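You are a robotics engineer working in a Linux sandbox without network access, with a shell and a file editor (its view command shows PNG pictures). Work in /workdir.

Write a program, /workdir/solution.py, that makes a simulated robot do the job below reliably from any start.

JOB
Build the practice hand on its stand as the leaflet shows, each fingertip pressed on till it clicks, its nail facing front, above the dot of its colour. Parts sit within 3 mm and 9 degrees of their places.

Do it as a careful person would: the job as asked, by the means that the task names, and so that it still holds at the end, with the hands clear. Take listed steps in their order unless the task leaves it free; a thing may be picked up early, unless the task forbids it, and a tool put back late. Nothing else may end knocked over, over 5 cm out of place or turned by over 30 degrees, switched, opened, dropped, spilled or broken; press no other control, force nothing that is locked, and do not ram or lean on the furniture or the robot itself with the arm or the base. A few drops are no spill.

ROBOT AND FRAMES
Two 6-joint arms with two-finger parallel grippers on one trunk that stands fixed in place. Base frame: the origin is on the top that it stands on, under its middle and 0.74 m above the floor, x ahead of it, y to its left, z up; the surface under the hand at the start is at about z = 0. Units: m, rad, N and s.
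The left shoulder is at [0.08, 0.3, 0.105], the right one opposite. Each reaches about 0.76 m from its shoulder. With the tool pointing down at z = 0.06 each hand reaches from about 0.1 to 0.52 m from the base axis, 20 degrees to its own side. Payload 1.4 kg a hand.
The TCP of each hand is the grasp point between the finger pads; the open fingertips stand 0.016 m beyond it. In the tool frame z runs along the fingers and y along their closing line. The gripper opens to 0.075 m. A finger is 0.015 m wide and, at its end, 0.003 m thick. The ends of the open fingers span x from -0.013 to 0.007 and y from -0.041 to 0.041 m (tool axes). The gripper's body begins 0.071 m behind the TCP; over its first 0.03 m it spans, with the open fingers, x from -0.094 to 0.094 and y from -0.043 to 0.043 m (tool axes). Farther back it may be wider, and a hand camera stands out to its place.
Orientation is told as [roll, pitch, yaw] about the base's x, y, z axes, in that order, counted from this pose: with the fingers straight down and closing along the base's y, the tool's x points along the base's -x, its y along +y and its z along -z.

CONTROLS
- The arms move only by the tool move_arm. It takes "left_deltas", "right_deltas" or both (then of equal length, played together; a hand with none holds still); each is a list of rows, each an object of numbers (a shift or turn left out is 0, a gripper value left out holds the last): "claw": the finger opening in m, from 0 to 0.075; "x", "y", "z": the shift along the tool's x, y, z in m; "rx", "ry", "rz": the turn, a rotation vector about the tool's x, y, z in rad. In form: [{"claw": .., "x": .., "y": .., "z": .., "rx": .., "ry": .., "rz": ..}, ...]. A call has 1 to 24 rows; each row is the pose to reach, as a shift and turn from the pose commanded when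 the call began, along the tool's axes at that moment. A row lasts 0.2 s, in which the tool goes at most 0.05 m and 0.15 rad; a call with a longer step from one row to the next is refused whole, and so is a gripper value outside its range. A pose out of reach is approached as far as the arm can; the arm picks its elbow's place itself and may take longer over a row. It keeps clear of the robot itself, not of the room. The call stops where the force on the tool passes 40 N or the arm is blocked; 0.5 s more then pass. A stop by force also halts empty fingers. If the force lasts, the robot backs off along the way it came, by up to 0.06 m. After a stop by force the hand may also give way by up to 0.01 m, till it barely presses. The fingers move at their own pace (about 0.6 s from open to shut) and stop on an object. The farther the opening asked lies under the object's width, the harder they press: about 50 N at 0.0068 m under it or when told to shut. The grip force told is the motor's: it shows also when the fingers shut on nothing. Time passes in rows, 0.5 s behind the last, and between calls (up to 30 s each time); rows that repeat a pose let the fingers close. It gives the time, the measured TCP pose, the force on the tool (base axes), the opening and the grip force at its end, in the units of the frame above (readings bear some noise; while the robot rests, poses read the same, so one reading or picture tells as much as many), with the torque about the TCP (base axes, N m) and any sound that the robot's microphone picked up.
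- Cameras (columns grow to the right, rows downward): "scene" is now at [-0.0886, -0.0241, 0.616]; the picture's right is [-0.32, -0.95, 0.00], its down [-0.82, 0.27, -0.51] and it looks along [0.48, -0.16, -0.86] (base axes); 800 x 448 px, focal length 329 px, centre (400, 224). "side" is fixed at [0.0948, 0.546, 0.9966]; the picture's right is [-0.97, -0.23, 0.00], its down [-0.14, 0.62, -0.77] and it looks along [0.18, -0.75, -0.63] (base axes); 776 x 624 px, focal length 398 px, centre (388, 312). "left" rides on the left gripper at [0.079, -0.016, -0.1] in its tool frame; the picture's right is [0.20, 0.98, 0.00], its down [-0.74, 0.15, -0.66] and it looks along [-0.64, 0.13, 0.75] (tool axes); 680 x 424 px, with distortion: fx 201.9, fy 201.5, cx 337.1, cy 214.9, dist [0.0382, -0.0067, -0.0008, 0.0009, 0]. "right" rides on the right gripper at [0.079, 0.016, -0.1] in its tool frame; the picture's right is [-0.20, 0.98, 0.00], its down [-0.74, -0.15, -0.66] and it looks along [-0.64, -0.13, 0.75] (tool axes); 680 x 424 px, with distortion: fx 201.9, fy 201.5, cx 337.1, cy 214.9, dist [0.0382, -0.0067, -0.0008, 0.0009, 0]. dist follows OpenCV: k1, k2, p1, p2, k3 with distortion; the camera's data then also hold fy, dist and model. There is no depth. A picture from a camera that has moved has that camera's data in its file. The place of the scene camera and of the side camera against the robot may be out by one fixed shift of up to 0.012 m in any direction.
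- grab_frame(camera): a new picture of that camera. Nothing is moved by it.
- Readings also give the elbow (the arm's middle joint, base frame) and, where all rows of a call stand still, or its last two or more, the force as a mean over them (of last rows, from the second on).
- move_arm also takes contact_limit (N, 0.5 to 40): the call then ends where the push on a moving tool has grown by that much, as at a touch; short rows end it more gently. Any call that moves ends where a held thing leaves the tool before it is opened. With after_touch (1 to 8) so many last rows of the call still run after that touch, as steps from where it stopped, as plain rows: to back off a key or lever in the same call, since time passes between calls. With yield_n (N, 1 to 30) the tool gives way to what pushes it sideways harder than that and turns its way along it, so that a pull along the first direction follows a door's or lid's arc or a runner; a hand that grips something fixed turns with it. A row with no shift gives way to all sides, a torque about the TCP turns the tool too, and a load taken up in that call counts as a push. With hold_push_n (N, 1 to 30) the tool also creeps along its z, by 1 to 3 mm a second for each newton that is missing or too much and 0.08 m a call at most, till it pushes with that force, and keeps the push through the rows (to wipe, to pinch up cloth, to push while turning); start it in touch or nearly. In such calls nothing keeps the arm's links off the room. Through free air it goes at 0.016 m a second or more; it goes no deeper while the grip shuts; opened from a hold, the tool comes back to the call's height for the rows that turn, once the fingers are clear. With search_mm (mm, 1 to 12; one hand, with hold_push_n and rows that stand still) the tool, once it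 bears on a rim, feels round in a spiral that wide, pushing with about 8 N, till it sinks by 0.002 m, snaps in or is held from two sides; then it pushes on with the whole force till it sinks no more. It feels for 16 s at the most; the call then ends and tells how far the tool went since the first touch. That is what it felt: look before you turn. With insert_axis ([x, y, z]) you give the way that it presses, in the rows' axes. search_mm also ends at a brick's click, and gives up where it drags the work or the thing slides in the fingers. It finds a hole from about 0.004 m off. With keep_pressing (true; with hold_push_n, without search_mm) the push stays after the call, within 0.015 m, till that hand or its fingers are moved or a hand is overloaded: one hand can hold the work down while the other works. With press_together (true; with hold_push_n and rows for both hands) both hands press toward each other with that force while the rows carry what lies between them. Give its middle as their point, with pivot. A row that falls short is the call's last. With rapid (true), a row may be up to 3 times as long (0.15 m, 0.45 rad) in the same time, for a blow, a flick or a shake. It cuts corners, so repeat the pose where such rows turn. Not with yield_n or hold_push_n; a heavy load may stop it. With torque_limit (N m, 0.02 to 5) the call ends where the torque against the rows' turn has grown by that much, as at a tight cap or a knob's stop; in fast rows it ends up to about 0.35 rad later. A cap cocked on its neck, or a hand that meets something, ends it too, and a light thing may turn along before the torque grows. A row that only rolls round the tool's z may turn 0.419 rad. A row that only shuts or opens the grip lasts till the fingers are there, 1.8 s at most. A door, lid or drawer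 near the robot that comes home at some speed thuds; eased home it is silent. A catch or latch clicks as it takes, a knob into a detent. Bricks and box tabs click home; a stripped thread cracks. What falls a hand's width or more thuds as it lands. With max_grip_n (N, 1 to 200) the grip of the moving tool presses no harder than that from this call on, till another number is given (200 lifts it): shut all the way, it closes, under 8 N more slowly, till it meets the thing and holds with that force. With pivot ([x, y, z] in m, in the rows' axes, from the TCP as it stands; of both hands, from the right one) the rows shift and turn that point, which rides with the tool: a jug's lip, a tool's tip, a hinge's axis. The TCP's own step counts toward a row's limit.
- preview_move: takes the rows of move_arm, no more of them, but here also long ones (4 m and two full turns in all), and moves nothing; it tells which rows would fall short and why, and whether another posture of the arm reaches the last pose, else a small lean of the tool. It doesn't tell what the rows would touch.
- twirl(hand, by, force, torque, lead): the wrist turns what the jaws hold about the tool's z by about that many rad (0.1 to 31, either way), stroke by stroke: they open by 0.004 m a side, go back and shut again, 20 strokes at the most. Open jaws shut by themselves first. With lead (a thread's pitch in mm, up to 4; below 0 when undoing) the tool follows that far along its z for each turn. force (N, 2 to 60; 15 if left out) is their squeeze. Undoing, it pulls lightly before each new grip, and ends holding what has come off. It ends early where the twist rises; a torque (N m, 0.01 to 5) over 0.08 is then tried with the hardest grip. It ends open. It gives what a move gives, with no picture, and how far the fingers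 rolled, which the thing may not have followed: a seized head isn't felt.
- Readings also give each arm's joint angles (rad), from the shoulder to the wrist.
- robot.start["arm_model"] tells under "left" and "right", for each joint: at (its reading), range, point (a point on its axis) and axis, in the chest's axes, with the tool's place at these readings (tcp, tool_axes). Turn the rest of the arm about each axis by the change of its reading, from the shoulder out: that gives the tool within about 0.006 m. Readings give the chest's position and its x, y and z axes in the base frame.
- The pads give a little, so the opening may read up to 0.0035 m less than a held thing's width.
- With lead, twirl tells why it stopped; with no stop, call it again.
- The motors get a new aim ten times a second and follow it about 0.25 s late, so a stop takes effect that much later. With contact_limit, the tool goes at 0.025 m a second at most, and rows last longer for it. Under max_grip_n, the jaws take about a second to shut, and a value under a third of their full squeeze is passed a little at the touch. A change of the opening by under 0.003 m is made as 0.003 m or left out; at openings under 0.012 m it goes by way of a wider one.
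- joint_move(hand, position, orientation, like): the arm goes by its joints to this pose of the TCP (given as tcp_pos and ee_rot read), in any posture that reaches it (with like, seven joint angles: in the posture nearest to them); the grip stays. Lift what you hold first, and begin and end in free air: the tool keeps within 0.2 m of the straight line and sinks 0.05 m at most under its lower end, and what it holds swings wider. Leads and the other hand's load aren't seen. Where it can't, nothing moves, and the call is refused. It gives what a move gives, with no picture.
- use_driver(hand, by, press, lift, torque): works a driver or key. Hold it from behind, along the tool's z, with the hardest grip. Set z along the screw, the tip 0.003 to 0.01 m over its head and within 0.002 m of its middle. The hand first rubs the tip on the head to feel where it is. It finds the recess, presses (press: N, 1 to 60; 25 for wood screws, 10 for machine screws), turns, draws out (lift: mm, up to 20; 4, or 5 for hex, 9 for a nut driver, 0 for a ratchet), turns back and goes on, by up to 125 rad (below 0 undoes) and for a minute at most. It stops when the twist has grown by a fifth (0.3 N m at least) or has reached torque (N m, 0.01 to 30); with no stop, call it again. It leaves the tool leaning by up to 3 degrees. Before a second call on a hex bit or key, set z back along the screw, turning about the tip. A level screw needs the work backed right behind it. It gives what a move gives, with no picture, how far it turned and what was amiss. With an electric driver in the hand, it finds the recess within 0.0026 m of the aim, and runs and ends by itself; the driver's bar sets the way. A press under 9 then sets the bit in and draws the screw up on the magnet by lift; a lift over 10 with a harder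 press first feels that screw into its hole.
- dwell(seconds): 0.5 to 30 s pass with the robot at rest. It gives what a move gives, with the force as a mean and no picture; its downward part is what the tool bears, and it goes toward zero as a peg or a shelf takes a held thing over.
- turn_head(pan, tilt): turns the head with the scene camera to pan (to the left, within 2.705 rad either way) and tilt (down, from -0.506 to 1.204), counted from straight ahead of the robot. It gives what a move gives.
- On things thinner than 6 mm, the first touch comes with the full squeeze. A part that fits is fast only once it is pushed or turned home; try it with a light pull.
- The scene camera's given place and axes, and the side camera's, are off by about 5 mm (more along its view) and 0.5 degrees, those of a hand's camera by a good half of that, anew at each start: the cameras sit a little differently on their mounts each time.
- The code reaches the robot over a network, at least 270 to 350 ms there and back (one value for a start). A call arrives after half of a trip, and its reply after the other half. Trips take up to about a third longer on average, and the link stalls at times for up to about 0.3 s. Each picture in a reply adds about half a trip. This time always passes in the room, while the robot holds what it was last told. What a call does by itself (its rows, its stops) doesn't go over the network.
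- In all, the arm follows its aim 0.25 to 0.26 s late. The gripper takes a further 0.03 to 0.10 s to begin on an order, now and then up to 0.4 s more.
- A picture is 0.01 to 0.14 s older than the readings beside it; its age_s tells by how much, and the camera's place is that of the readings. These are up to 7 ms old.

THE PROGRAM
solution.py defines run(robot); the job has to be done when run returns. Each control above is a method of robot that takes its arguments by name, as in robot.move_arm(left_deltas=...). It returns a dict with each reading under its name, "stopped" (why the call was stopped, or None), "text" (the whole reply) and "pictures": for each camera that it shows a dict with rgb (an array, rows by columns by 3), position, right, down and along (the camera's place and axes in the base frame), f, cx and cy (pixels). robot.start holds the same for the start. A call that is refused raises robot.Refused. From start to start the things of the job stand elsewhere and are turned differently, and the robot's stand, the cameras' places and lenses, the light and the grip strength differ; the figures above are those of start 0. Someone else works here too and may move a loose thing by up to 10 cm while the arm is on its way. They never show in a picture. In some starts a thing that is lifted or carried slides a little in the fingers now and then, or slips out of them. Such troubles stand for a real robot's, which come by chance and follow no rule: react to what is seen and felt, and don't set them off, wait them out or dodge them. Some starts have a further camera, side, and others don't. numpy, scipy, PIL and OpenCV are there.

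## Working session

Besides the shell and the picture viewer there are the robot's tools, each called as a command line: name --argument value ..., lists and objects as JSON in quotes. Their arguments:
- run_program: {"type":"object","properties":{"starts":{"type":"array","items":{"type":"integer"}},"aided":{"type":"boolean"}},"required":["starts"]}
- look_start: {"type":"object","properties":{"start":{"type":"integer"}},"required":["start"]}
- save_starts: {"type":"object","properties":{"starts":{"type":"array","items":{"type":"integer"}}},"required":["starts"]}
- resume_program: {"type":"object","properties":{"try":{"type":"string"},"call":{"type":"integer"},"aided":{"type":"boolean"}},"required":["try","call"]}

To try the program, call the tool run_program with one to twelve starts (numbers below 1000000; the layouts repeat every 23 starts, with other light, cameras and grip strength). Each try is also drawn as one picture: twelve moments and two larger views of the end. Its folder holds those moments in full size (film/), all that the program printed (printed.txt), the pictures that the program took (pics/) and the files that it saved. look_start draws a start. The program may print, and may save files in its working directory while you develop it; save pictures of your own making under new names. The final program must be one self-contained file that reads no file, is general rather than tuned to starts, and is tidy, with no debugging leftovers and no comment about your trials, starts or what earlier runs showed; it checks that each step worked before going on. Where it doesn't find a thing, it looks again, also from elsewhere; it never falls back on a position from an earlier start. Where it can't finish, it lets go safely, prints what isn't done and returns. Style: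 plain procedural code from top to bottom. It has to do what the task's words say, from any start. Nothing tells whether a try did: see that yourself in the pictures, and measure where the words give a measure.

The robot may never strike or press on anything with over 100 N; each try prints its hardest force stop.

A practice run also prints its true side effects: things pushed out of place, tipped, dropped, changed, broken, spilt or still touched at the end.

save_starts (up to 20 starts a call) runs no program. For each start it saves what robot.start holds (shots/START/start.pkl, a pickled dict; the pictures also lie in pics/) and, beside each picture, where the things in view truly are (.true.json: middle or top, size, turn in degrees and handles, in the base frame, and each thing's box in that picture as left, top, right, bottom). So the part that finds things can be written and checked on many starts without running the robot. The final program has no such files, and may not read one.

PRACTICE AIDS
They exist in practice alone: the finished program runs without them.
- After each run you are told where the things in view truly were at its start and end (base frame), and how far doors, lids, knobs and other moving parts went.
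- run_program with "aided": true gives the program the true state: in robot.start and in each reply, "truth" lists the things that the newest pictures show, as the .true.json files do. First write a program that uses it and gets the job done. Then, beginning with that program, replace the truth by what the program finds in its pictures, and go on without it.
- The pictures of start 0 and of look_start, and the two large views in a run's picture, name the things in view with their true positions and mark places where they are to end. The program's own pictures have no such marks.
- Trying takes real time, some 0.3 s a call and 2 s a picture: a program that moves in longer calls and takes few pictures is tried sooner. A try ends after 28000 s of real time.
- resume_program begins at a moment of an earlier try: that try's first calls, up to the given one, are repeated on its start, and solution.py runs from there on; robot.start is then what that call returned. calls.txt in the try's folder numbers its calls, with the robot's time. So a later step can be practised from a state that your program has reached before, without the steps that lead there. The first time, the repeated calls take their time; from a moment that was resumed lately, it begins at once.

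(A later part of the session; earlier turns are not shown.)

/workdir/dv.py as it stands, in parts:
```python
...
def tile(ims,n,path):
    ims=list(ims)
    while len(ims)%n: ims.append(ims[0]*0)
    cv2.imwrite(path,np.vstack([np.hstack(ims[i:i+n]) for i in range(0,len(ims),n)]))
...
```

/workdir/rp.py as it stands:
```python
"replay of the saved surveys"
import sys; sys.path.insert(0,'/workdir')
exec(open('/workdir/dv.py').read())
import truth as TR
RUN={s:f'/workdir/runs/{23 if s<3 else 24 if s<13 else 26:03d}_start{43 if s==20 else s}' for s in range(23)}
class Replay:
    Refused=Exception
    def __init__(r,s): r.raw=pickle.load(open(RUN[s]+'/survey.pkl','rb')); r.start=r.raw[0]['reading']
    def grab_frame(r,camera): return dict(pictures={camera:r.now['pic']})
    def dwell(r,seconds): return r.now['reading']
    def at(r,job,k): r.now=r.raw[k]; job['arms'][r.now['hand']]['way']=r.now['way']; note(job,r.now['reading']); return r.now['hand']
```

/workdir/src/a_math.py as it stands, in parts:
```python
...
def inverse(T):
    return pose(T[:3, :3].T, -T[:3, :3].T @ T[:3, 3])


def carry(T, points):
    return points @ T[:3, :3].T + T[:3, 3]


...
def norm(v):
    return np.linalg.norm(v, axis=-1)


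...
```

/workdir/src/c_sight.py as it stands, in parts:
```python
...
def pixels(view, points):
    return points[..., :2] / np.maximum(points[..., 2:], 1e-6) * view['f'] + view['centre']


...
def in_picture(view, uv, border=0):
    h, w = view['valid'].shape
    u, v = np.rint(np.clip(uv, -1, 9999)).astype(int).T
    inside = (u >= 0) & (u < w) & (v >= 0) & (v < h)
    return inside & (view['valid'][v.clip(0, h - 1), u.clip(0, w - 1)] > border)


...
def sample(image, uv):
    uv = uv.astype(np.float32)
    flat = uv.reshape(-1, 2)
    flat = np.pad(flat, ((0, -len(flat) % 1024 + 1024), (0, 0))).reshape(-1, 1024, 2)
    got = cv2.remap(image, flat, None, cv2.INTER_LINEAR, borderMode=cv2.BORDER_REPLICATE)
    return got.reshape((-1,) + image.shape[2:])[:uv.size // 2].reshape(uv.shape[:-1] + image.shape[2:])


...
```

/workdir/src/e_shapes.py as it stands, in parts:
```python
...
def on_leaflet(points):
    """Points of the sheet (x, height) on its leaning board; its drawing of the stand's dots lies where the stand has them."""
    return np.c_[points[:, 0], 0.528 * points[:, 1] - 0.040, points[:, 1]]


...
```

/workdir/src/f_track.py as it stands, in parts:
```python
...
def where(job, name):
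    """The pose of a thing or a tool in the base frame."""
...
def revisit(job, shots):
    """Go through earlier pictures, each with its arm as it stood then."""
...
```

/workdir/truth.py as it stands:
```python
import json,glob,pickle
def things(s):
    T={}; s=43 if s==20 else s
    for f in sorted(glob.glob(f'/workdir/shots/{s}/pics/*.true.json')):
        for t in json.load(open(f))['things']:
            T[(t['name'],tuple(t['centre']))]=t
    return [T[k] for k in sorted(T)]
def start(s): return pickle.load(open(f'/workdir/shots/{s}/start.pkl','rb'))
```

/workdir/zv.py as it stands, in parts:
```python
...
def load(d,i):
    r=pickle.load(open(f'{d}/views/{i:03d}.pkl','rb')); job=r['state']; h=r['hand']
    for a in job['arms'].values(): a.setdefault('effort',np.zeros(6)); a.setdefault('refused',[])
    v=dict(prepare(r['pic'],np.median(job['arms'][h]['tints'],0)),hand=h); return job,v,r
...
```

```bash
cd /workdir; for d in runs/022_start2 runs/022_start42; do echo == $d; ls $d | grep -v cp_; f=$d/printed.txt; [ -f $d/log.txt ] && f=$d/log.txt; grep -n "^grip" $f; awk '/^grip red/{p=1} p' $f | grep -v "look\|trim\|CHECK" | cut -c1-150 | head -75; done
```

```text
== runs/022_start2
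calls.txt
film
film.png
pics
printed.txt
solution.py
views
5:grip wrist cost 0.94 z21 t50 p180 0.0375
26:grip palm cost 0.84 z67 t45 p180 0.0285
52:grip thumb cost 2.20 z13 t15 p-30 0.0205
79:grip little finger cost 0.96 z19 t35 p-0 0.0145
101:grip ring finger cost 1.25 z35 t30 p-165 0.016
122:grip index finger cost 0.70 z35 t20 p-90 0.017
144:grip long finger cost 1.66 z47 t35 p15 0.016
165:grip red tip cost 1.70 z15 t30 p-165 0.018000000000000002
232:grip blue tip cost 1.79 z16 t25 p-90 0.015
320:grip teal tip cost 1.85 z16 t25 p-90 0.016
476:grip pink tip cost 1.99 z16 t25 p-90 0.016
648:grip yellow tip cost 1.63 z15 t30 p-90 0.016
grip red tip cost 1.70 z15 t30 p-165 0.018000000000000002
   land 0.0 0.0 : 0.3 -0.2 -2.8 9.5 9.5 -17.0 F -1 -1 0 gap 17.9
   push 1.2 2N : -1.2 -1.3 4.3 -17.6 7.0 -12.5 F 4 3 6 gap 17.9
   push -0.7 2N : -0.8 -1.6 4.1 -20.9 6.2 -11.4 F 5 3 8 gap 17.9
   push wiggle 1.5 : 3.2 -3.2 2.6 -24.5 -13.3 -1.4 F 0 0 3 gap 17.5
   land -0.0 0.0 : 0.0 -0.5 -2.8 8.6 5.8 -3.6 F -1 -0 -1 gap 17.5
   push 1.2 2N : -0.8 0.3 4.4 -5.4 7.2 -7.4 F 5 3 7 gap 17.5
   push -0.6 2N : -1.0 -0.5 3.6 -18.6 4.8 -8.0 F 3 2 7 gap 17.5
   push wiggle 1.5 : 1.9 -2.5 2.9 -24.2 -9.9 -1.3 F 1 1 5 gap 17.5
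   push -2.0 2N : 2.2 -2.1 2.8 -28.0 -9.9 -0.5 F 4 3 7 gap 17.5
   push wiggle 2.5 : 2.8 -3.4 2.2 -32.1 -12.9 -0.2 F 0 1 4 gap 17.5
   land 0.1 -0.6 : 0.3 -1.2 -4.3 16.4 11.5 7.4 F 0 0 -1 gap 17.5
   push -0.3 2N : -0.4 -0.4 3.0 -13.4 8.3 5.1 F 5 3 7 gap 17.5
   push -2.0 2N : -0.2 -0.6 2.9 -13.4 8.3 5.1 F 5 4 7 gap 17.5
   push wiggle 1.5 : 3.7 -1.5 1.8 -18.4 -8.3 5.9 F 2 1 4 gap 17.5
   land 0.5 0.7 : -0.0 0.2 -4.2 27.8 3.1 -19.3 F -0 0 1 gap 17.5
   push -0.2 2N : -0.5 0.4 3.5 -11.2 2.4 -19.8 F 4 3 7 gap 17.5
   push -1.5 2N : -0.4 0.3 3.2 -16.9 1.0 -20.2 F 4 2 7 gap 17.5
   push wiggle 1.5 : 1.7 -2.6 2.2 -24.5 -12.3 -7.3 F 3 3 6 gap 17.5
   push -2.0 2N : 1.6 -2.4 1.9 -23.8 -13.3 -7.2 F 4 3 9 gap 17.5
   push wiggle 2.5 : 2.7 -3.0 1.4 -28.5 -13.5 0.3 F 1 0 4 gap 17.5
   land -1.0 -0.2 : -1.0 -1.1 -3.8 12.6 -1.4 -20.0 F -1 -1 -2 gap 17.5
   push 0.2 2N : -0.4 0.1 2.8 -14.0 -1.8 -17.3 F 4 3 7 gap 17.5
   push -2.0 2N : -0.2 -0.1 2.5 -25.5 -0.5 -16.5 F 4 2 6 gap 17.5
   push wiggle 1.5 : 2.4 -2.2 1.7 -28.5 -11.6 -6.8 F 1 0 3 gap 17.5
   push -2.0 2N : 2.5 -2.1 1.7 -29.9 -11.0 -6.6 F 4 2 7 gap 17.5
   push wiggle 2.5 : 3.1 -4.1 1.0 -36.2 -11.5 -1.1 F 4 4 7 gap 17.5
   push -1.0 6N : 2.6 -4.1 1.0 -35.7 -9.1 -2.2 F 3 2 9 gap 17.5
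   push -1.0 10N : 4.8 -4.0 0.1 -35.5 -20.1 1.1 F 3 2 12 gap 17.5
   push -1.9 14N : 7.4 -3.7 -1.8 -33.7 -33.5 3.5 F 2 2 15 gap 17.5
   push -3.8 18N : 9.4 -3.7 -3.2 -32.8 -46.1 3.4 F 2 2 20 gap 17.5
   push -5.2 22N : 12.6 -3.5 -5.6 -31.6 -55.2 11.0 F 2 2 23 gap 17.5
   push -7.6 26N : 14.7 -2.9 -9.9 -24.9 -60.3 14.2 F 1 2 26 gap 17.5
  SEATED 17.5 -4.3 -5.6 -43.6 -66.1 20.4
  RESULT red tip 0.0 0.1 -0.1 -7.1 -0.9 -1.4 call 365
grip blue tip cost 1.79 z16 t25 p-90 0.015
   land 0.0 0.0 : -0.6 -0.7 -1.7 5.9 -3.1 -1.0 F 2 -0 2 gap 14.4
   push 2.3 2N : -0.3 -0.5 5.8 -15.5 6.7 -0.3 F 6 -1 10 gap 14.4
   push 0.8 2N : -0.8 -0.4 5.5 -19.5 8.5 -1.1 F 5 0 8 gap 14.4
   push wiggle 1.5 : -0.0 -0.7 5.5 -20.2 8.4 0.0 F 0 -0 1 gap 14.4
   push 0.5 2N : -0.1 -0.6 5.4 -19.4 8.5 -0.1 F 4 -1 6 gap 14.4
   push wiggle 2.5 : -1.0 -1.8 5.5 -25.1 8.4 -1.0 F 1 0 3 gap 14.4
   push 0.5 2N : -0.7 -1.8 5.3 -24.4 8.5 -1.1 F 3 -1 5 gap 14.4
   push wiggle 3.5 : 2.0 -1.5 4.7 -25.0 0.4 -3.1 F 3 -0 6 gap 14.4
   push -0.3 2N : 1.3 -1.8 4.7 -28.3 2.2 -4.1 F 6 -1 8 gap 14.4
   push wiggle 5 : 3.6 -1.3 4.6 -30.1 -9.4 -3.3 F 3 -1 4 gap 14.4
   push -0.4 2N : 3.4 -1.6 4.3 -31.3 -5.7 -3.2 F 6 -1 8 gap 14.4
   land -0.0 0.0 : -0.1 -1.0 -3.2 17.2 -9.8 5.7 F 0 -1 0 gap 14.4
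   push 0.8 2N : -0.2 0.1 4.1 -10.3 9.3 4.3 F 6 -1 8 gap 14.4
   push -0.9 2N : -0.3 -0.1 3.9 -17.3 13.7 5.1 F 3 -0 6 gap 14.4
   push wiggle 1.5 : -1.1 0.4 3.9 -17.1 15.5 1.5 F 2 -0 6 gap 14.4
   push -1.1 2N : -1.1 0.2 3.8 -17.3 15.5 1.3 F 6 -0 8 gap 14.4
   push wiggle 2.5 : -1.8 -0.3 3.8 -20.0 16.3 -2.0 F 1 -1 4 gap 14.4
   push -1.2 2N : -1.6 -0.4 3.7 -21.2 15.4 -1.8 F 4 -1 5 gap 14.4
   push wiggle 3.5 : -1.6 -3.3 3.6 -30.8 10.8 0.4 F 3 -0 5 gap 14.4
   push -1.4 2N : -0.8 -3.6 3.7 -29.1 11.8 1.8 F 5 -0 7 gap 14.4
   push wiggle 5 : 3.0 -1.7 3.4 -28.6 -1.6 -5.5 F 4 -2 7 gap 14.4
   push -1.6 2N : 2.3 -1.4 3.3 -27.8 -0.7 -6.1 F 4 -0 8 gap 14.4
   land 0.1 -0.6 : -0.8 -0.3 -1.9 12.8 -1.0 9.9 F -2 1 -3 gap 14.4
   push 2.1 2N : 0.4 1.5 3.3 -2.6 7.7 6.5 F 6 -0 6 gap 14.4
   push -1.7 2N : -0.1 1.0 3.0 -14.7 13.9 7.4 F 6 -0 8 gap 14.4
   push wiggle 1.5 : -0.9 0.7 3.0 -17.5 16.5 6.3 F 3 0 5 gap 14.4
   push -2.0 2N : -1.0 0.7 2.8 -16.7 16.5 6.1 F 3 -1 4 gap 14.4
   push wiggle 2.5 : -1.2 -0.3 2.8 -22.3 15.5 0.7 F -0 1 1 gap 14.4
   push -2.0 2N : -1.1 -0.1 2.8 -21.5 15.6 0.5 F 4 0 6 gap 14.4
   push wiggle 3.5 : 0.7 0.8 3.1 -20.1 5.7 -4.6 F 2 -0 2 gap 14.4
   push -1.9 2N : 0.5 1.0 3.0 -21.3 5.7 -4.8 F 3 -0 4 gap 14.4
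   push wiggle 5 : 2.2 -0.4 3.5 -31.0 1.2 -4.5 F -1 1 1 gap 14.4
   push -1.5 2N : 2.0 -0.2 3.4 -30.2 2.2 -5.1 F 0 0 2 gap 14.4
   land 0.5 0.7 : 0.2 0.0 -4.3 15.4 -12.1 17.0 F 2 -1 1 gap 14.4
   push -0.3 2N : 1.0 1.4 2.6 -9.6 7.2 16.7 F 5 -1 7 gap 14.4
   push -2.0 2N : 0.7 0.3 2.4 -15.6 9.8 15.4 F 4 -2 6 gap 14.4
   push wiggle 1.5 : -0.3 0.2 2.1 -16.1 9.7 3.6 F 1 -0 2 gap 14.4
   push -2.0 2N : -0.1 0.2 2.0 -14.3 11.5 4.6 F 4 -1 5 gap 14.4
   push wiggle 2.5 : -1.2 -0.3 2.0 -16.9 13.1 -4.0 F 3 0 4 gap 14.4
== runs/022_start42
calls.txt
film
film.png
pics
printed.txt
solution.py
views
5:grip wrist cost 0.41 z22 t15 p180 0.0375
36:grip palm cost 0.54 z62 t20 p180 0.0285
58:grip thumb cost 1.28 z15 t20 p180 0.02
79:grip little finger cost 0.78 z19 t25 p-0 0.0145
102:grip ring finger cost 0.91 z25 t30 p-0 0.0165
124:grip index finger cost 0.76 z35 t30 p90 0.017
146:grip long finger cost 1.57 z47 t30 p15 0.016
167:grip red tip cost 99.00 z13 t-120 p-75 0.019
168:grip blue tip cost 99.00 z13 t-120 p-75 0.015
170:grip pink tip cost 99.00 z13 t-120 p-75 0.016
171:grip yellow tip cost 99.00 z13 t-120 p-75 0.016
grip red tip cost 99.00 z13 t-120 p-75 0.019
grip blue tip cost 99.00 z13 t-120 p-75 0.015
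skip teal tip
grip pink tip cost 99.00 z13 t-120 p-75 0.016
grip yellow tip cost 99.00 z13 t-120 p-75 0.016
......................................................................................................................................................
```

```bash
cd /workdir; python - <<'E'
import cv2,pickle
p=pickle.load(open('runs/023_start0/scene.pkl','rb'))['rgb'][:,:,::-1]
im=cv2.imread('start0/pics/000_scene.png')
cv2.imwrite('v/t.jpg',cv2.resize(p[0:180,210:460],None,fx=4,fy=4,interpolation=cv2.INTER_CUBIC))
E
```

```text
Traceback (most recent call last):
  File "<stdin>", line 2, in <module>
FileNotFoundError: [Errno 2] No such file or directory: 'runs/023_start0/scene.pkl'
```

View /workdir/v/t.jpg

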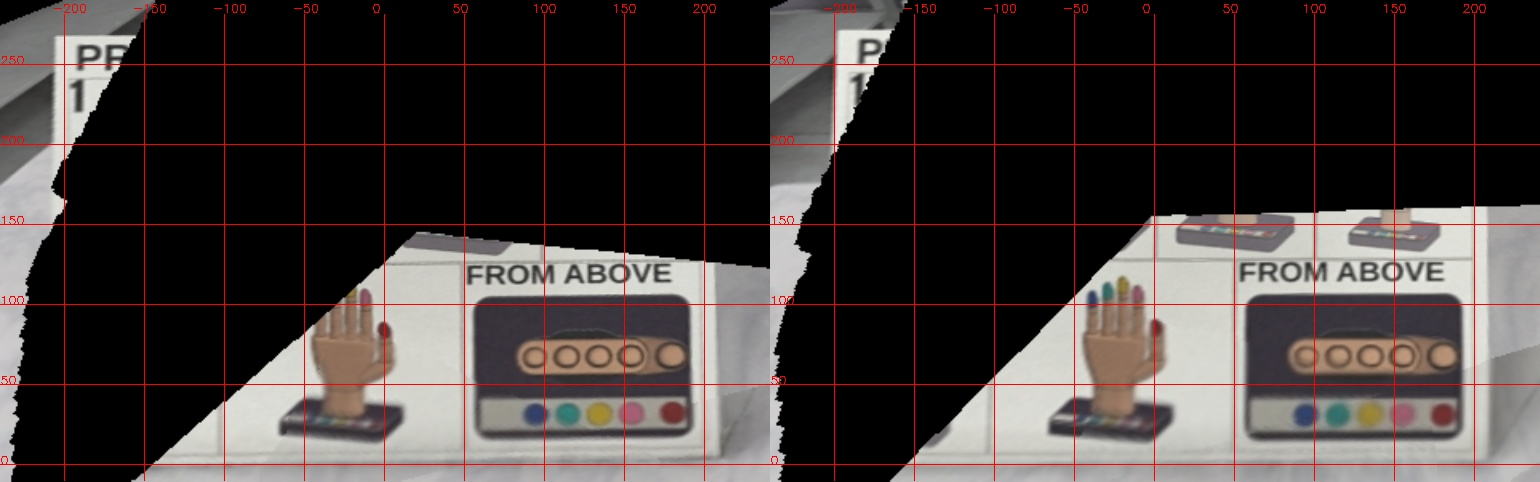

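```bash
cd /workdir; export OMP_NUM_THREADS=1; cat > t15.py <<'E'
exec(open('/workdir/rp.py').read())
ims=[]
for s in range(23):
    job,shots=pickle.load(open(f'st/{s}b.pkl','rb'))
    if s not in (0,1,2,3,7,8,11): continue
    x,z=np.meshgrid(np.arange(-340,95,.55),np.arange(250,-25,-.55)); P=carry(where(job,'leaflet'),on_leaflet(np.c_[x.ravel(),z.ravel()]*MM))
    for v in revisit(job,shots):
        L=carry(inverse(v['camera']),P); uv=pixels(v,L); ok=in_picture(v,uv)&(L[:,2]>.05)&(uv[:,1]<260)
        top=ok.reshape(x.shape)[:250].mean()
        if top>.8: ims.append((norm(L).mean()/top,(np.clip(sample(v['rgb'],uv.reshape(*x.shape,2))[:,:,::-1]*.9,0,1)*255).astype(np.uint8)))
ims.sort(key=lambda a:a[0]); print(len(ims)); tile([i for _,i in ims[:2]],2,'v/t.jpg')
E
python t15.py
```

```text
9
```

View /workdir/v/t.jpg

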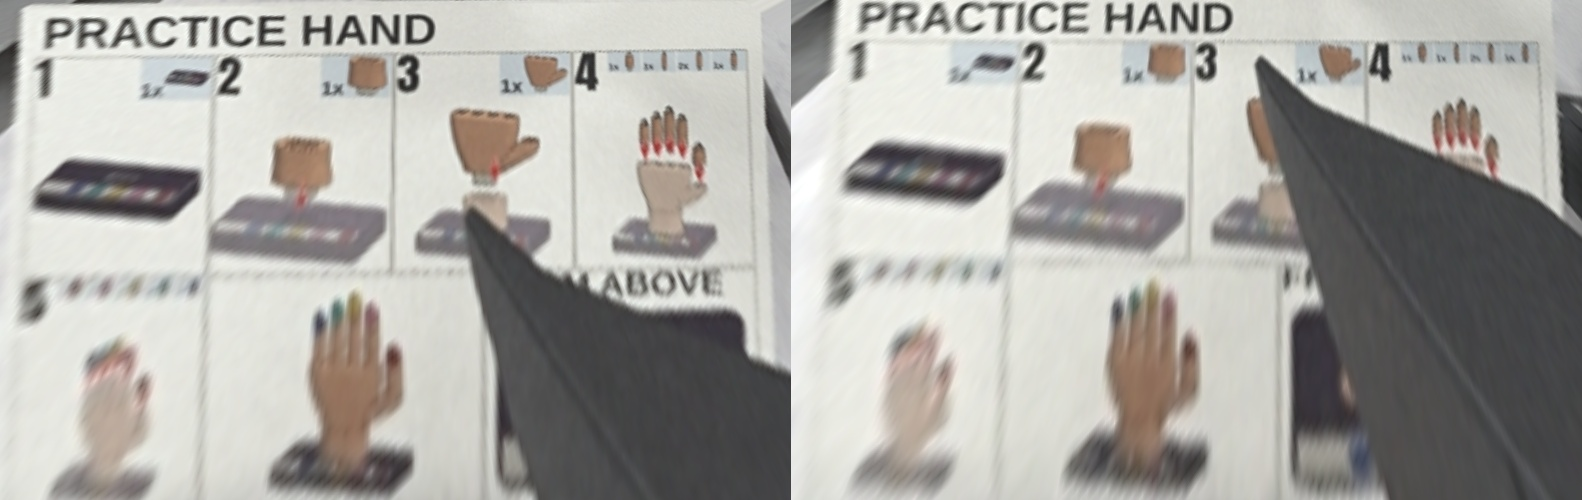

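```bash
cd /workdir; f=runs/022_start2/printed.txt; grep -n -A3 " [0-9]*[0-9][0-9]N\| 6N\|SEATED" $f | grep -v "^--" | cut -c1-170 | head -90; sed -n 1,60p runs/022_start2/solution.py; tail -30 $f | cut -c1-200
```

```text
22:  SEATED -1.3 0.5 0.8 9.7 2.5 -16.4
23-  look 14 let_go sta 74 palh 81 wri 78 pal 82 
24-  RESULT wrist 0.0 -0.1 -0.1 3.4 11.7 -12.2 call 46
25-CHECKPOINT wrist call 46
48:  SEATED -0.8 -0.3 0.1 10.8 3.4 -5.1
49-  look 26 let_go sta 88 palh 96 wri 75 pal 76 
50-  RESULT palm -0.1 -0.1 -0.0 -5.0 -3.0 -8.0 call 97
51-CHECKPOINT palm call 97
75:  SEATED -1.4 -2.4 0.7 -16.2 23.3 12.2
76-  look 36 let_go sta 96 finr 86 wri 86 pal 76 thu 53 lonf 73 rinf 78 lite 78 redi 53 pint 56 yelw 67 teat 57 blut 53 
77-  RESULT thumb -0.1 -0.0 -0.0 -1.8 -6.8 2.5 call 137
78-CHECKPOINT thumb call 137
97:  SEATED 1.0 -0.7 -0.6 -2.7 -6.4 -9.3
98-  look 46 let_go sta 94 palh 94 pal 81 lite 63 
99-  RESULT little finger 0.0 0.1 -0.0 0.5 2.1 -0.2 call 170
100-CHECKPOINT little call 170
118:  SEATED -0.3 0.2 0.2 10.5 -8.1 -8.7
119-  look 56 let_go sta 93 palh 91 wri 79 pal 78 thu 67 rinf 60 
120-  RESULT ring finger 0.0 0.0 -0.0 -4.9 4.7 -0.1 call 202
121-CHECKPOINT ring call 202
140:  SEATED 0.1 0.5 -0.3 -0.6 10.0 -1.5
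141-  look 66 let_go sta 98 palh 87 wri 86 pal 86 thu 61 ind 66 rinf 58 lite 53 
142-  RESULT index finger 0.2 -0.0 0.0 -2.5 3.0 -2.6 call 236
143-CHECKPOINT index call 236
161:  SEATED 0.7 -0.2 -0.3 -8.4 2.5 -14.3
162-  look 76 let_go sta 92 palh 95 wri 81 pal 73 thu 68 ind 71 lonf 33 
163-  RESULT long finger 0.0 -0.0 -0.0 -2.6 4.4 1.1 call 269
164-CHECKPOINT long call 269
221:   push -1.0 6N : 2.6 -4.1 1.0 -35.7 -9.1 -2.2 F 3 2 9 gap 17.5
222:   push -1.0 10N : 4.8 -4.0 0.1 -35.5 -20.1 1.1 F 3 2 12 gap 17.5
223:   push -1.9 14N : 7.4 -3.7 -1.8 -33.7 -33.5 3.5 F 2 2 15 gap 17.5
224:   push -3.8 18N : 9.4 -3.7 -3.2 -32.8 -46.1 3.4 F 2 2 20 gap 17.5
225:   push -5.2 22N : 12.6 -3.5 -5.6 -31.6 -55.2 11.0 F 2 2 23 gap 17.5
226:   push -7.6 26N : 14.7 -2.9 -9.9 -24.9 -60.3 14.2 F 1 2 26 gap 17.5
227-  look 93 seated sta 86 palh 91 wri 52 redi 16 | 0.0 -0.0 0.0 -0.9 0.3 0.0
228:  SEATED 17.5 -4.3 -5.6 -43.6 -66.1 20.4
229-  look 94 let_go sta 89 palh 93 wri 77 pal 43 thu 59 ind 10 redi 23 
230-  RESULT red tip 0.0 0.1 -0.1 -7.1 -0.9 -1.4 call 365
231-CHECKPOINT red call 365
309:   push -1.2 6N : -0.3 0.9 0.9 -0.9 21.8 5.9 F 2 0 7 gap 14.4
310:   push -1.1 10N : -0.6 0.2 1.2 -4.6 21.7 7.4 F 3 0 11 gap 14.4
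311:   push -0.8 14N : -0.9 0.4 0.7 -3.4 22.3 3.8 F 2 0 13 gap 14.4
312:   push -1.3 18N : -1.2 1.6 0.1 -1.1 19.5 2.7 F 3 0 18 gap 14.4
313:   push -1.9 22N : -0.5 2.8 -1.3 1.7 18.5 2.2 F 1 0 20 gap 14.4
314:   push -3.3 26N : -0.8 2.5 -4.2 4.1 17.4 2.3 F 3 -0 25 gap 14.4
315-  look 111 seated sta 87 palh 90 wri 75 pal 50 thu 42 ind 6 lonf 5 rinf 7 lite 37 redi 8 blut 52 | 0.0 0.0 0.0 -0.1 -0.2 -0.7
316:  SEATED -0.7 1.6 0.1 -5.2 30.0 5.6
317-  look 112 let_go sta 94 palh 89 wri 87 pal 72 thu 70 ind 60 lonf 70 rinf 58 lite 89 redi 31 blut 64 
318-  RESULT blue tip 0.0 0.0 -0.0 -3.3 4.7 3.5 call 497
319-CHECKPOINT blue call 497
464:   push 3.5 6N : 5.2 3.7 2.3 -4.9 -13.4 -9.2 F 0 0 3 gap 15.2
465:   push 0.3 10N : 4.5 4.5 0.9 0.3 -12.1 -10.8 F 1 0 9 gap 15.2
466:   push -1.1 14N : 4.3 4.6 0.6 0.4 -11.8 -12.4 F 2 0 16 gap 15.2
467:   push -1.4 18N : 4.5 5.1 0.9 1.3 -13.0 -11.3 F 1 0 19 gap 15.2
468:   push -1.1 22N : 5.3 7.3 -1.4 11.2 -16.6 -12.2 F -0 0 20 gap 15.2
469:   push -3.4 26N : 5.2 7.3 -3.7 17.6 -18.0 -13.4 F 2 0 26 gap 15.2
470-  look 143 seated sta 91 palh 96 wri 90 pal 68 thu 78 ind 63 lonf 30 rinf 83 lite 80 redi 38 teat 42 blut 64 | 0.0 0.0 0.0 0.9 -0.0 2.2
471:  SEATED 5.8 6.6 0.2 7.2 -17.6 8.3
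472-   ! call 730 move_arm None ['heard: thud']
473-  look 144 let_go sta 87 palh 96 wri 87 pal 72 thu 72 ind 62 lonf 60 rinf 76 lite 78 redi 41 teat 4 blut 60 
474-  RESULT teal tip 0.0 0.0 0.0 0.0 0.0 0.0 call 732
638:   push 0.6 6N : 1.0 -1.5 1.9 -23.4 -3.7 -11.4 F 0 0 3 gap 15.2
639:   push -0.1 10N : 1.2 -1.6 1.6 -24.2 -3.0 -11.1 F 0 0 8 gap 15.2
640:   push -0.4 14N : 1.0 -1.2 1.6 -24.4 -4.8 -13.0 F 1 1 14 gap 15.2
641-   ! call 988 move_arm None ['heard: snap']
642:   push -0.4 18N : 1.5 0.8 0.5 -15.2 -6.0 -11.4 F 0 1 16 gap 15.2
643-  look 175 seated sta 92 palh 83 wri 86 pal 81 thu 77 ind 80 lonf 68 rinf 64 lite 56 redi 37 pint 61 teat 3 blut 54 | 0.0 0.0 0.0 0.7 -0.2 1.4
644:  SEATED 0.5 1.0 0.5 -16.1 -34.0 6.6
645-  look 176 let_go sta 96 palh 97 wri 86 pal 77 thu 74 ind 79 lonf 65 rinf 65 lite 61 redi 45 pint 59 teat 3 blut 60 
646-  RESULT pink tip -0.0 0.0 -0.0 -6.8 -10.0 -2.6 call 994
647-CHECKPOINT pink call 994
813:   push 3.0 6N : 3.5 -2.4 4.9 -30.9 -7.4 -7.7 F 1 0 5 gap 15.2
814:   push 2.9 10N : 1.9 -2.5 5.1 -29.4 2.4 -9.9 F 0 -0 8 gap 15.2
815:   push 3.1 14N : 1.0 -0.4 3.6 -18.7 2.8 -11.4 F -1 0 10 gap 15.2
816:   push 1.6 18N : 1.5 0.4 2.7 -17.5 4.0 -9.1 F 1 -0 18 gap 15.2
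817:   push 0.7 22N : 0.6 0.6 -1.3 -4.6 0.2 -8.3 F 1 1 20 gap 15.2
818-   ! call 1260 move_arm None ['heard: snap']
819:   push -3.3 26N : 1.8 0.8 -4.4 -5.6 -0.9 -5.0 F 3 1 26 gap 15.2
820-  look 207 seated sta 96 palh 95 wri 79 pal 79 thu 72 ind 81 lonf 82 rinf 84 lite 79 redi 41 pint 70 yelw 56 teat 4 blut 58 | 0.0 0.0 0.0 0.7 0.0 -0.8
821:  SEATED 0.4 1.3 -0.0 -24.1 0.0 -7.1
822-  look 208 let_go sta 92 palh 98 wri 77 pal 69 thu 78 ind 86 lonf 84 rinf 73 lite 85 redi 40 pint 65 yelw 72 teat 3 blut 53 
823-  RESULT yellow tip -0.0 0.0 -0.1 -4.1 -4.2 -5.8 call 1266
824-CHECKPOINT yellow call 1266
exec(open('/workdir/xl.py').read())
def run(robot):
    s=start_of(robot); h='right'; job=begin(robot,s); arm=job['arms'][h]
    for n in ORDER:
        if job['things'][n]['pose'] is None or not rides_on(job,SEATS[n][0],'stand'): print('skip',n); continue
        r=choose(job,h,n)
        if r is None: continue
        c,G,w,S=r; grip=dict(tool=G,width=w,slack=.005,leeway=.002); on=SEATS[n][0]
        grasp(job,h,n,grip); job['cur']=(n,on,S,grip); checkpoint(job,n.split()[0]+'_held')
        if n in TIPS:
            attempt(insert,job,h,n,on,S); k=job['clicks']
            for f in(6,10,14,18,22,26):
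                push(job,h,n,on,S,[(misfit(job,n,on,S)[2]-.002,f,0,0,0)]*3)
                if job['clicks']>k: break
        else: insert(job,h,n,on,S)
        relax(job,h); look(job,h,tag='seated'); print('  SEATED',mm(misfit(job,n,on,S)))
        let_go(job,h,n,on,SEATS[n][1],grip); checkpoint(job,n.split()[0])
    sys.stdout.flush(); print('.'*1500)
   push -0.2 2N : 2.3 -0.3 4.7 -28.9 -0.4 3.2 F 3 -0 5 gap 15.2
   push wiggle 5 : 4.4 -2.8 5.8 -36.5 -6.3 -3.0 F -1 0 0 gap 15.2
  look 205 land palh 96 pal 71 thu 79 ind 82 lonf 60 rinf 80 lite 82 redi 43 pint 63 yelw 54 teat 4 blut 54 | -0.0 0.0 -0.0 0.2 0.1 -0.5
    trim 4 -0.7 -0.3 1.5 8.7 -14.4 4.7
  look 206 land sta 95 palh 91 wri 81 pal 67 thu 71 ind 81 lonf 53 rinf 80 lite 82 redi 47 pint 62 yelw 53 teat 3 blut 52 | -0.0 -0.0 -0.0 -0.1 0.1 -0.4
    trim 2 0.4 0.2 0.4 -5.5 -7.7 19.1
   land 0.6 1.8 : 0.4 0.5 -3.2 -0.4 -10.3 20.6 F 0 -1 1 gap 15.2
   push 0.8 2N : -0.3 -0.8 5.2 -30.7 7.0 19.0 F 5 -1 7 gap 15.2
   push wiggle 1.5 : -0.4 -0.1 5.0 -24.2 8.0 2.9 F -0 -1 2 gap 15.2
   push -0.0 2N : -0.4 -0.0 4.9 -23.4 8.0 2.7 F 3 -0 6 gap 15.2
   push wiggle 2.5 : -0.8 -1.2 4.8 -30.1 9.6 -0.2 F 2 0 4 gap 15.2
   push -0.2 2N : -0.5 -1.2 4.6 -29.3 11.4 0.6 F 3 -1 7 gap 15.2
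   push wiggle 3.5 : 1.7 -2.5 5.1 -32.9 0.2 2.4 F -1 0 1 gap 15.2
   push 0.1 2N : 1.7 -2.4 5.1 -32.1 0.3 3.2 F 3 0 4 gap 15.2
   push wiggle 5 : 3.2 -2.3 4.9 -32.6 -8.2 -5.5 F -0 0 0 gap 15.2
   push -0.1 2N : 3.2 -2.2 4.8 -31.8 -8.2 -3.8 F 2 -1 5 gap 15.2
   TROUBLE insert it does not go in
   push 3.0 6N : 3.5 -2.4 4.9 -30.9 -7.4 -7.7 F 1 0 5 gap 15.2
   push 2.9 10N : 1.9 -2.5 5.1 -29.4 2.4 -9.9 F 0 -0 8 gap 15.2
   push 3.1 14N : 1.0 -0.4 3.6 -18.7 2.8 -11.4 F -1 0 10 gap 15.2
   push 1.6 18N : 1.5 0.4 2.7 -17.5 4.0 -9.1 F 1 -0 18 gap 15.2
   push 0.7 22N : 0.6 0.6 -1.3 -4.6 0.2 -8.3 F 1 1 20 gap 15.2
   ! call 1260 move_arm None ['heard: snap']
   push -3.3 26N : 1.8 0.8 -4.4 -5.6 -0.9 -5.0 F 3 1 26 gap 15.2
  look 207 seated sta 96 palh 95 wri 79 pal 79 thu 72 ind 81 lonf 82 rinf 84 lite 79 redi 41 pint 70 yelw 56 teat 4 blut 58 | 0.0 0.0 0.0 0.7 0.0 -0.8
  SEATED 0.4 1.3 -0.0 -24.1 0.0 -7.1
  look 208 let_go sta 92 palh 98 wri 77 pal 69 thu 78 ind 86 lonf 84 rinf 73 lite 85 redi 40 pint 65 yelw 72 teat 3 blut 53 
  RESULT yellow tip -0.0 0.0 -0.1 -4.1 -4.2 -5.8 call 1266
CHECKPOINT yellow call 1266
........................................................................................................................................................................................................
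```

```bash
cd /workdir; f=runs/022_start2/printed.txt; grep -n -B2 -A1 "heard" $f | cut -c1-150; sed -n 275,310p $f | grep -v "look\|trim" | cut -c1-120; sed -n 165,175p $f | cut -c1-170; grep -n "snap" runs/022_start2/calls.txt | head
```

```text
298-   push wiggle 3.5 : -0.5 -2.2 1.4 -25.8 9.5 -3.4 F 0 -0 3 gap 14.4
299-   push -2.0 2N : -0.8 -2.0 1.4 -27.0 9.5 -3.6 F 2 1 3 gap 14.4
300:   ! call 475 move_arm None ['heard: snap']
301-   push wiggle 5 : 2.0 1.3 2.7 -22.8 1.5 -4.5 F -2 0 1 gap 14.4
--
470-  look 143 seated sta 91 palh 96 wri 90 pal 68 thu 78 ind 63 lonf 30 rinf 83 lite 80 redi 38 teat 42 blut 64 | 0.0 0.0 0.0 0.9 -0.0 2.2
471-  SEATED 5.8 6.6 0.2 7.2 -17.6 8.3
472:   ! call 730 move_arm None ['heard: thud']
473-  look 144 let_go sta 87 palh 96 wri 87 pal 72 thu 72 ind 62 lonf 60 rinf 76 lite 78 redi 41 teat 4 blut 60 
--
639-   push -0.1 10N : 1.2 -1.6 1.6 -24.2 -3.0 -11.1 F 0 0 8 gap 15.2
640-   push -0.4 14N : 1.0 -1.2 1.6 -24.4 -4.8 -13.0 F 1 1 14 gap 15.2
641:   ! call 988 move_arm None ['heard: snap']
642-   push -0.4 18N : 1.5 0.8 0.5 -15.2 -6.0 -11.4 F 0 1 16 gap 15.2
--
816-   push 1.6 18N : 1.5 0.4 2.7 -17.5 4.0 -9.1 F 1 -0 18 gap 15.2
817-   push 0.7 22N : 0.6 0.6 -1.3 -4.6 0.2 -8.3 F 1 1 20 gap 15.2
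818:   ! call 1260 move_arm None ['heard: snap']
819-   push -3.3 26N : 1.8 0.8 -4.4 -5.6 -0.9 -5.0 F 3 1 26 gap 15.2
   land 0.1 -0.6 : -0.8 -0.3 -1.9 12.8 -1.0 9.9 F -2 1 -3 gap 14.4
   push 2.1 2N : 0.4 1.5 3.3 -2.6 7.7 6.5 F 6 -0 6 gap 14.4
   push -1.7 2N : -0.1 1.0 3.0 -14.7 13.9 7.4 F 6 -0 8 gap 14.4
   push wiggle 1.5 : -0.9 0.7 3.0 -17.5 16.5 6.3 F 3 0 5 gap 14.4
   push -2.0 2N : -1.0 0.7 2.8 -16.7 16.5 6.1 F 3 -1 4 gap 14.4
   push wiggle 2.5 : -1.2 -0.3 2.8 -22.3 15.5 0.7 F -0 1 1 gap 14.4
   push -2.0 2N : -1.1 -0.1 2.8 -21.5 15.6 0.5 F 4 0 6 gap 14.4
   push wiggle 3.5 : 0.7 0.8 3.1 -20.1 5.7 -4.6 F 2 -0 2 gap 14.4
   push -1.9 2N : 0.5 1.0 3.0 -21.3 5.7 -4.8 F 3 -0 4 gap 14.4
   push wiggle 5 : 2.2 -0.4 3.5 -31.0 1.2 -4.5 F -1 1 1 gap 14.4
   push -1.5 2N : 2.0 -0.2 3.4 -30.2 2.2 -5.1 F 0 0 2 gap 14.4
   land 0.5 0.7 : 0.2 0.0 -4.3 15.4 -12.1 17.0 F 2 -1 1 gap 14.4
   push -0.3 2N : 1.0 1.4 2.6 -9.6 7.2 16.7 F 5 -1 7 gap 14.4
   push -2.0 2N : 0.7 0.3 2.4 -15.6 9.8 15.4 F 4 -2 6 gap 14.4
   push wiggle 1.5 : -0.3 0.2 2.1 -16.1 9.7 3.6 F 1 -0 2 gap 14.4
   push -2.0 2N : -0.1 0.2 2.0 -14.3 11.5 4.6 F 4 -1 5 gap 14.4
   push wiggle 2.5 : -1.2 -0.3 2.0 -16.9 13.1 -4.0 F 3 0 4 gap 14.4
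   push -2.0 2N : -1.0 -0.5 2.0 -18.2 13.2 -1.3 F 5 -1 7 gap 14.4
   push wiggle 3.5 : -0.5 -2.2 1.4 -25.8 9.5 -3.4 F 0 -0 3 gap 14.4
   push -2.0 2N : -0.8 -2.0 1.4 -27.0 9.5 -3.6 F 2 1 3 gap 14.4
   ! call 475 move_arm None ['heard: snap']
   push wiggle 5 : 2.0 1.3 2.7 -22.8 1.5 -4.5 F -2 0 1 gap 14.4
   push -2.0 2N : 2.0 1.4 2.6 -22.1 1.5 -4.7 F 1 -0 2 gap 14.4
   land -1.0 -0.2 : -1.9 -1.4 -6.6 37.2 4.6 6.5 F -1 1 -1 gap 14.4
   push -2.0 2N : -0.4 1.0 0.8 1.7 20.8 5.6 F 6 0 7 gap 14.4
   push -1.2 6N : -0.3 0.9 0.9 -0.9 21.8 5.9 F 2 0 7 gap 14.4
   push -1.1 10N : -0.6 0.2 1.2 -4.6 21.7 7.4 F 3 0 11 gap 14.4
grip red tip cost 1.70 z15 t30 p-165 0.018000000000000002
  look 77 grasp sta 43 finr 89 redi 60 pint 59 yelw 51 teat 58 blut 41 
  look 78 grasp sta 48 finr 87 redi 42 pint 59 yelw 58 teat 56 blut 40 
    trim 1 -0.9 -0.6 0.4 9.3 -4.3 -1.4
  look 79 grasp sta 49 finr 87 redi 50 pint 59 yelw 61 teat 48 blut 29 
    trim 0 0.2 -0.3 -0.5 5.5 -1.4 -2.3
  look 80 grasp finr 87 redi 50 pint 61 yelw 35 teat 50 blut 12 | -0.1 0.8 0.2 8.2 1.9 -1.0
  look 81 grasp finr 79 redi 55 pint 66 yelw 33 teat 56 | 0.0 -0.0 0.2 -6.4 2.1 2.7
CHECKPOINT red_held call 282
  look 82 insert sta 91 palh 98 wri 82 pal 62 thu 67 redi 15 | 0.0 -0.0 0.0 -1.2 -0.5 0.2
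  look 83 land sta 89 palh 95 wri 84 thu 65 redi 24 | 0.1 0.0 0.0 -3.3 -1.2 0.9
```

```bash
cd /workdir; export OMP_NUM_THREADS=1; python - <<'E'
import cv2,numpy as np
ims=[cv2.resize(cv2.imread('runs/022_start2/views/%03d.jpg'%i),None,fx=.62,fy=.62,interpolation=cv2.INTER_AREA) for i in (83,93,94,111,112,208)]
cv2.imwrite('v/t.jpg',np.vstack([np.hstack(ims[:3]),np.hstack(ims[3:])]))
E
```

```text
(no output)
```

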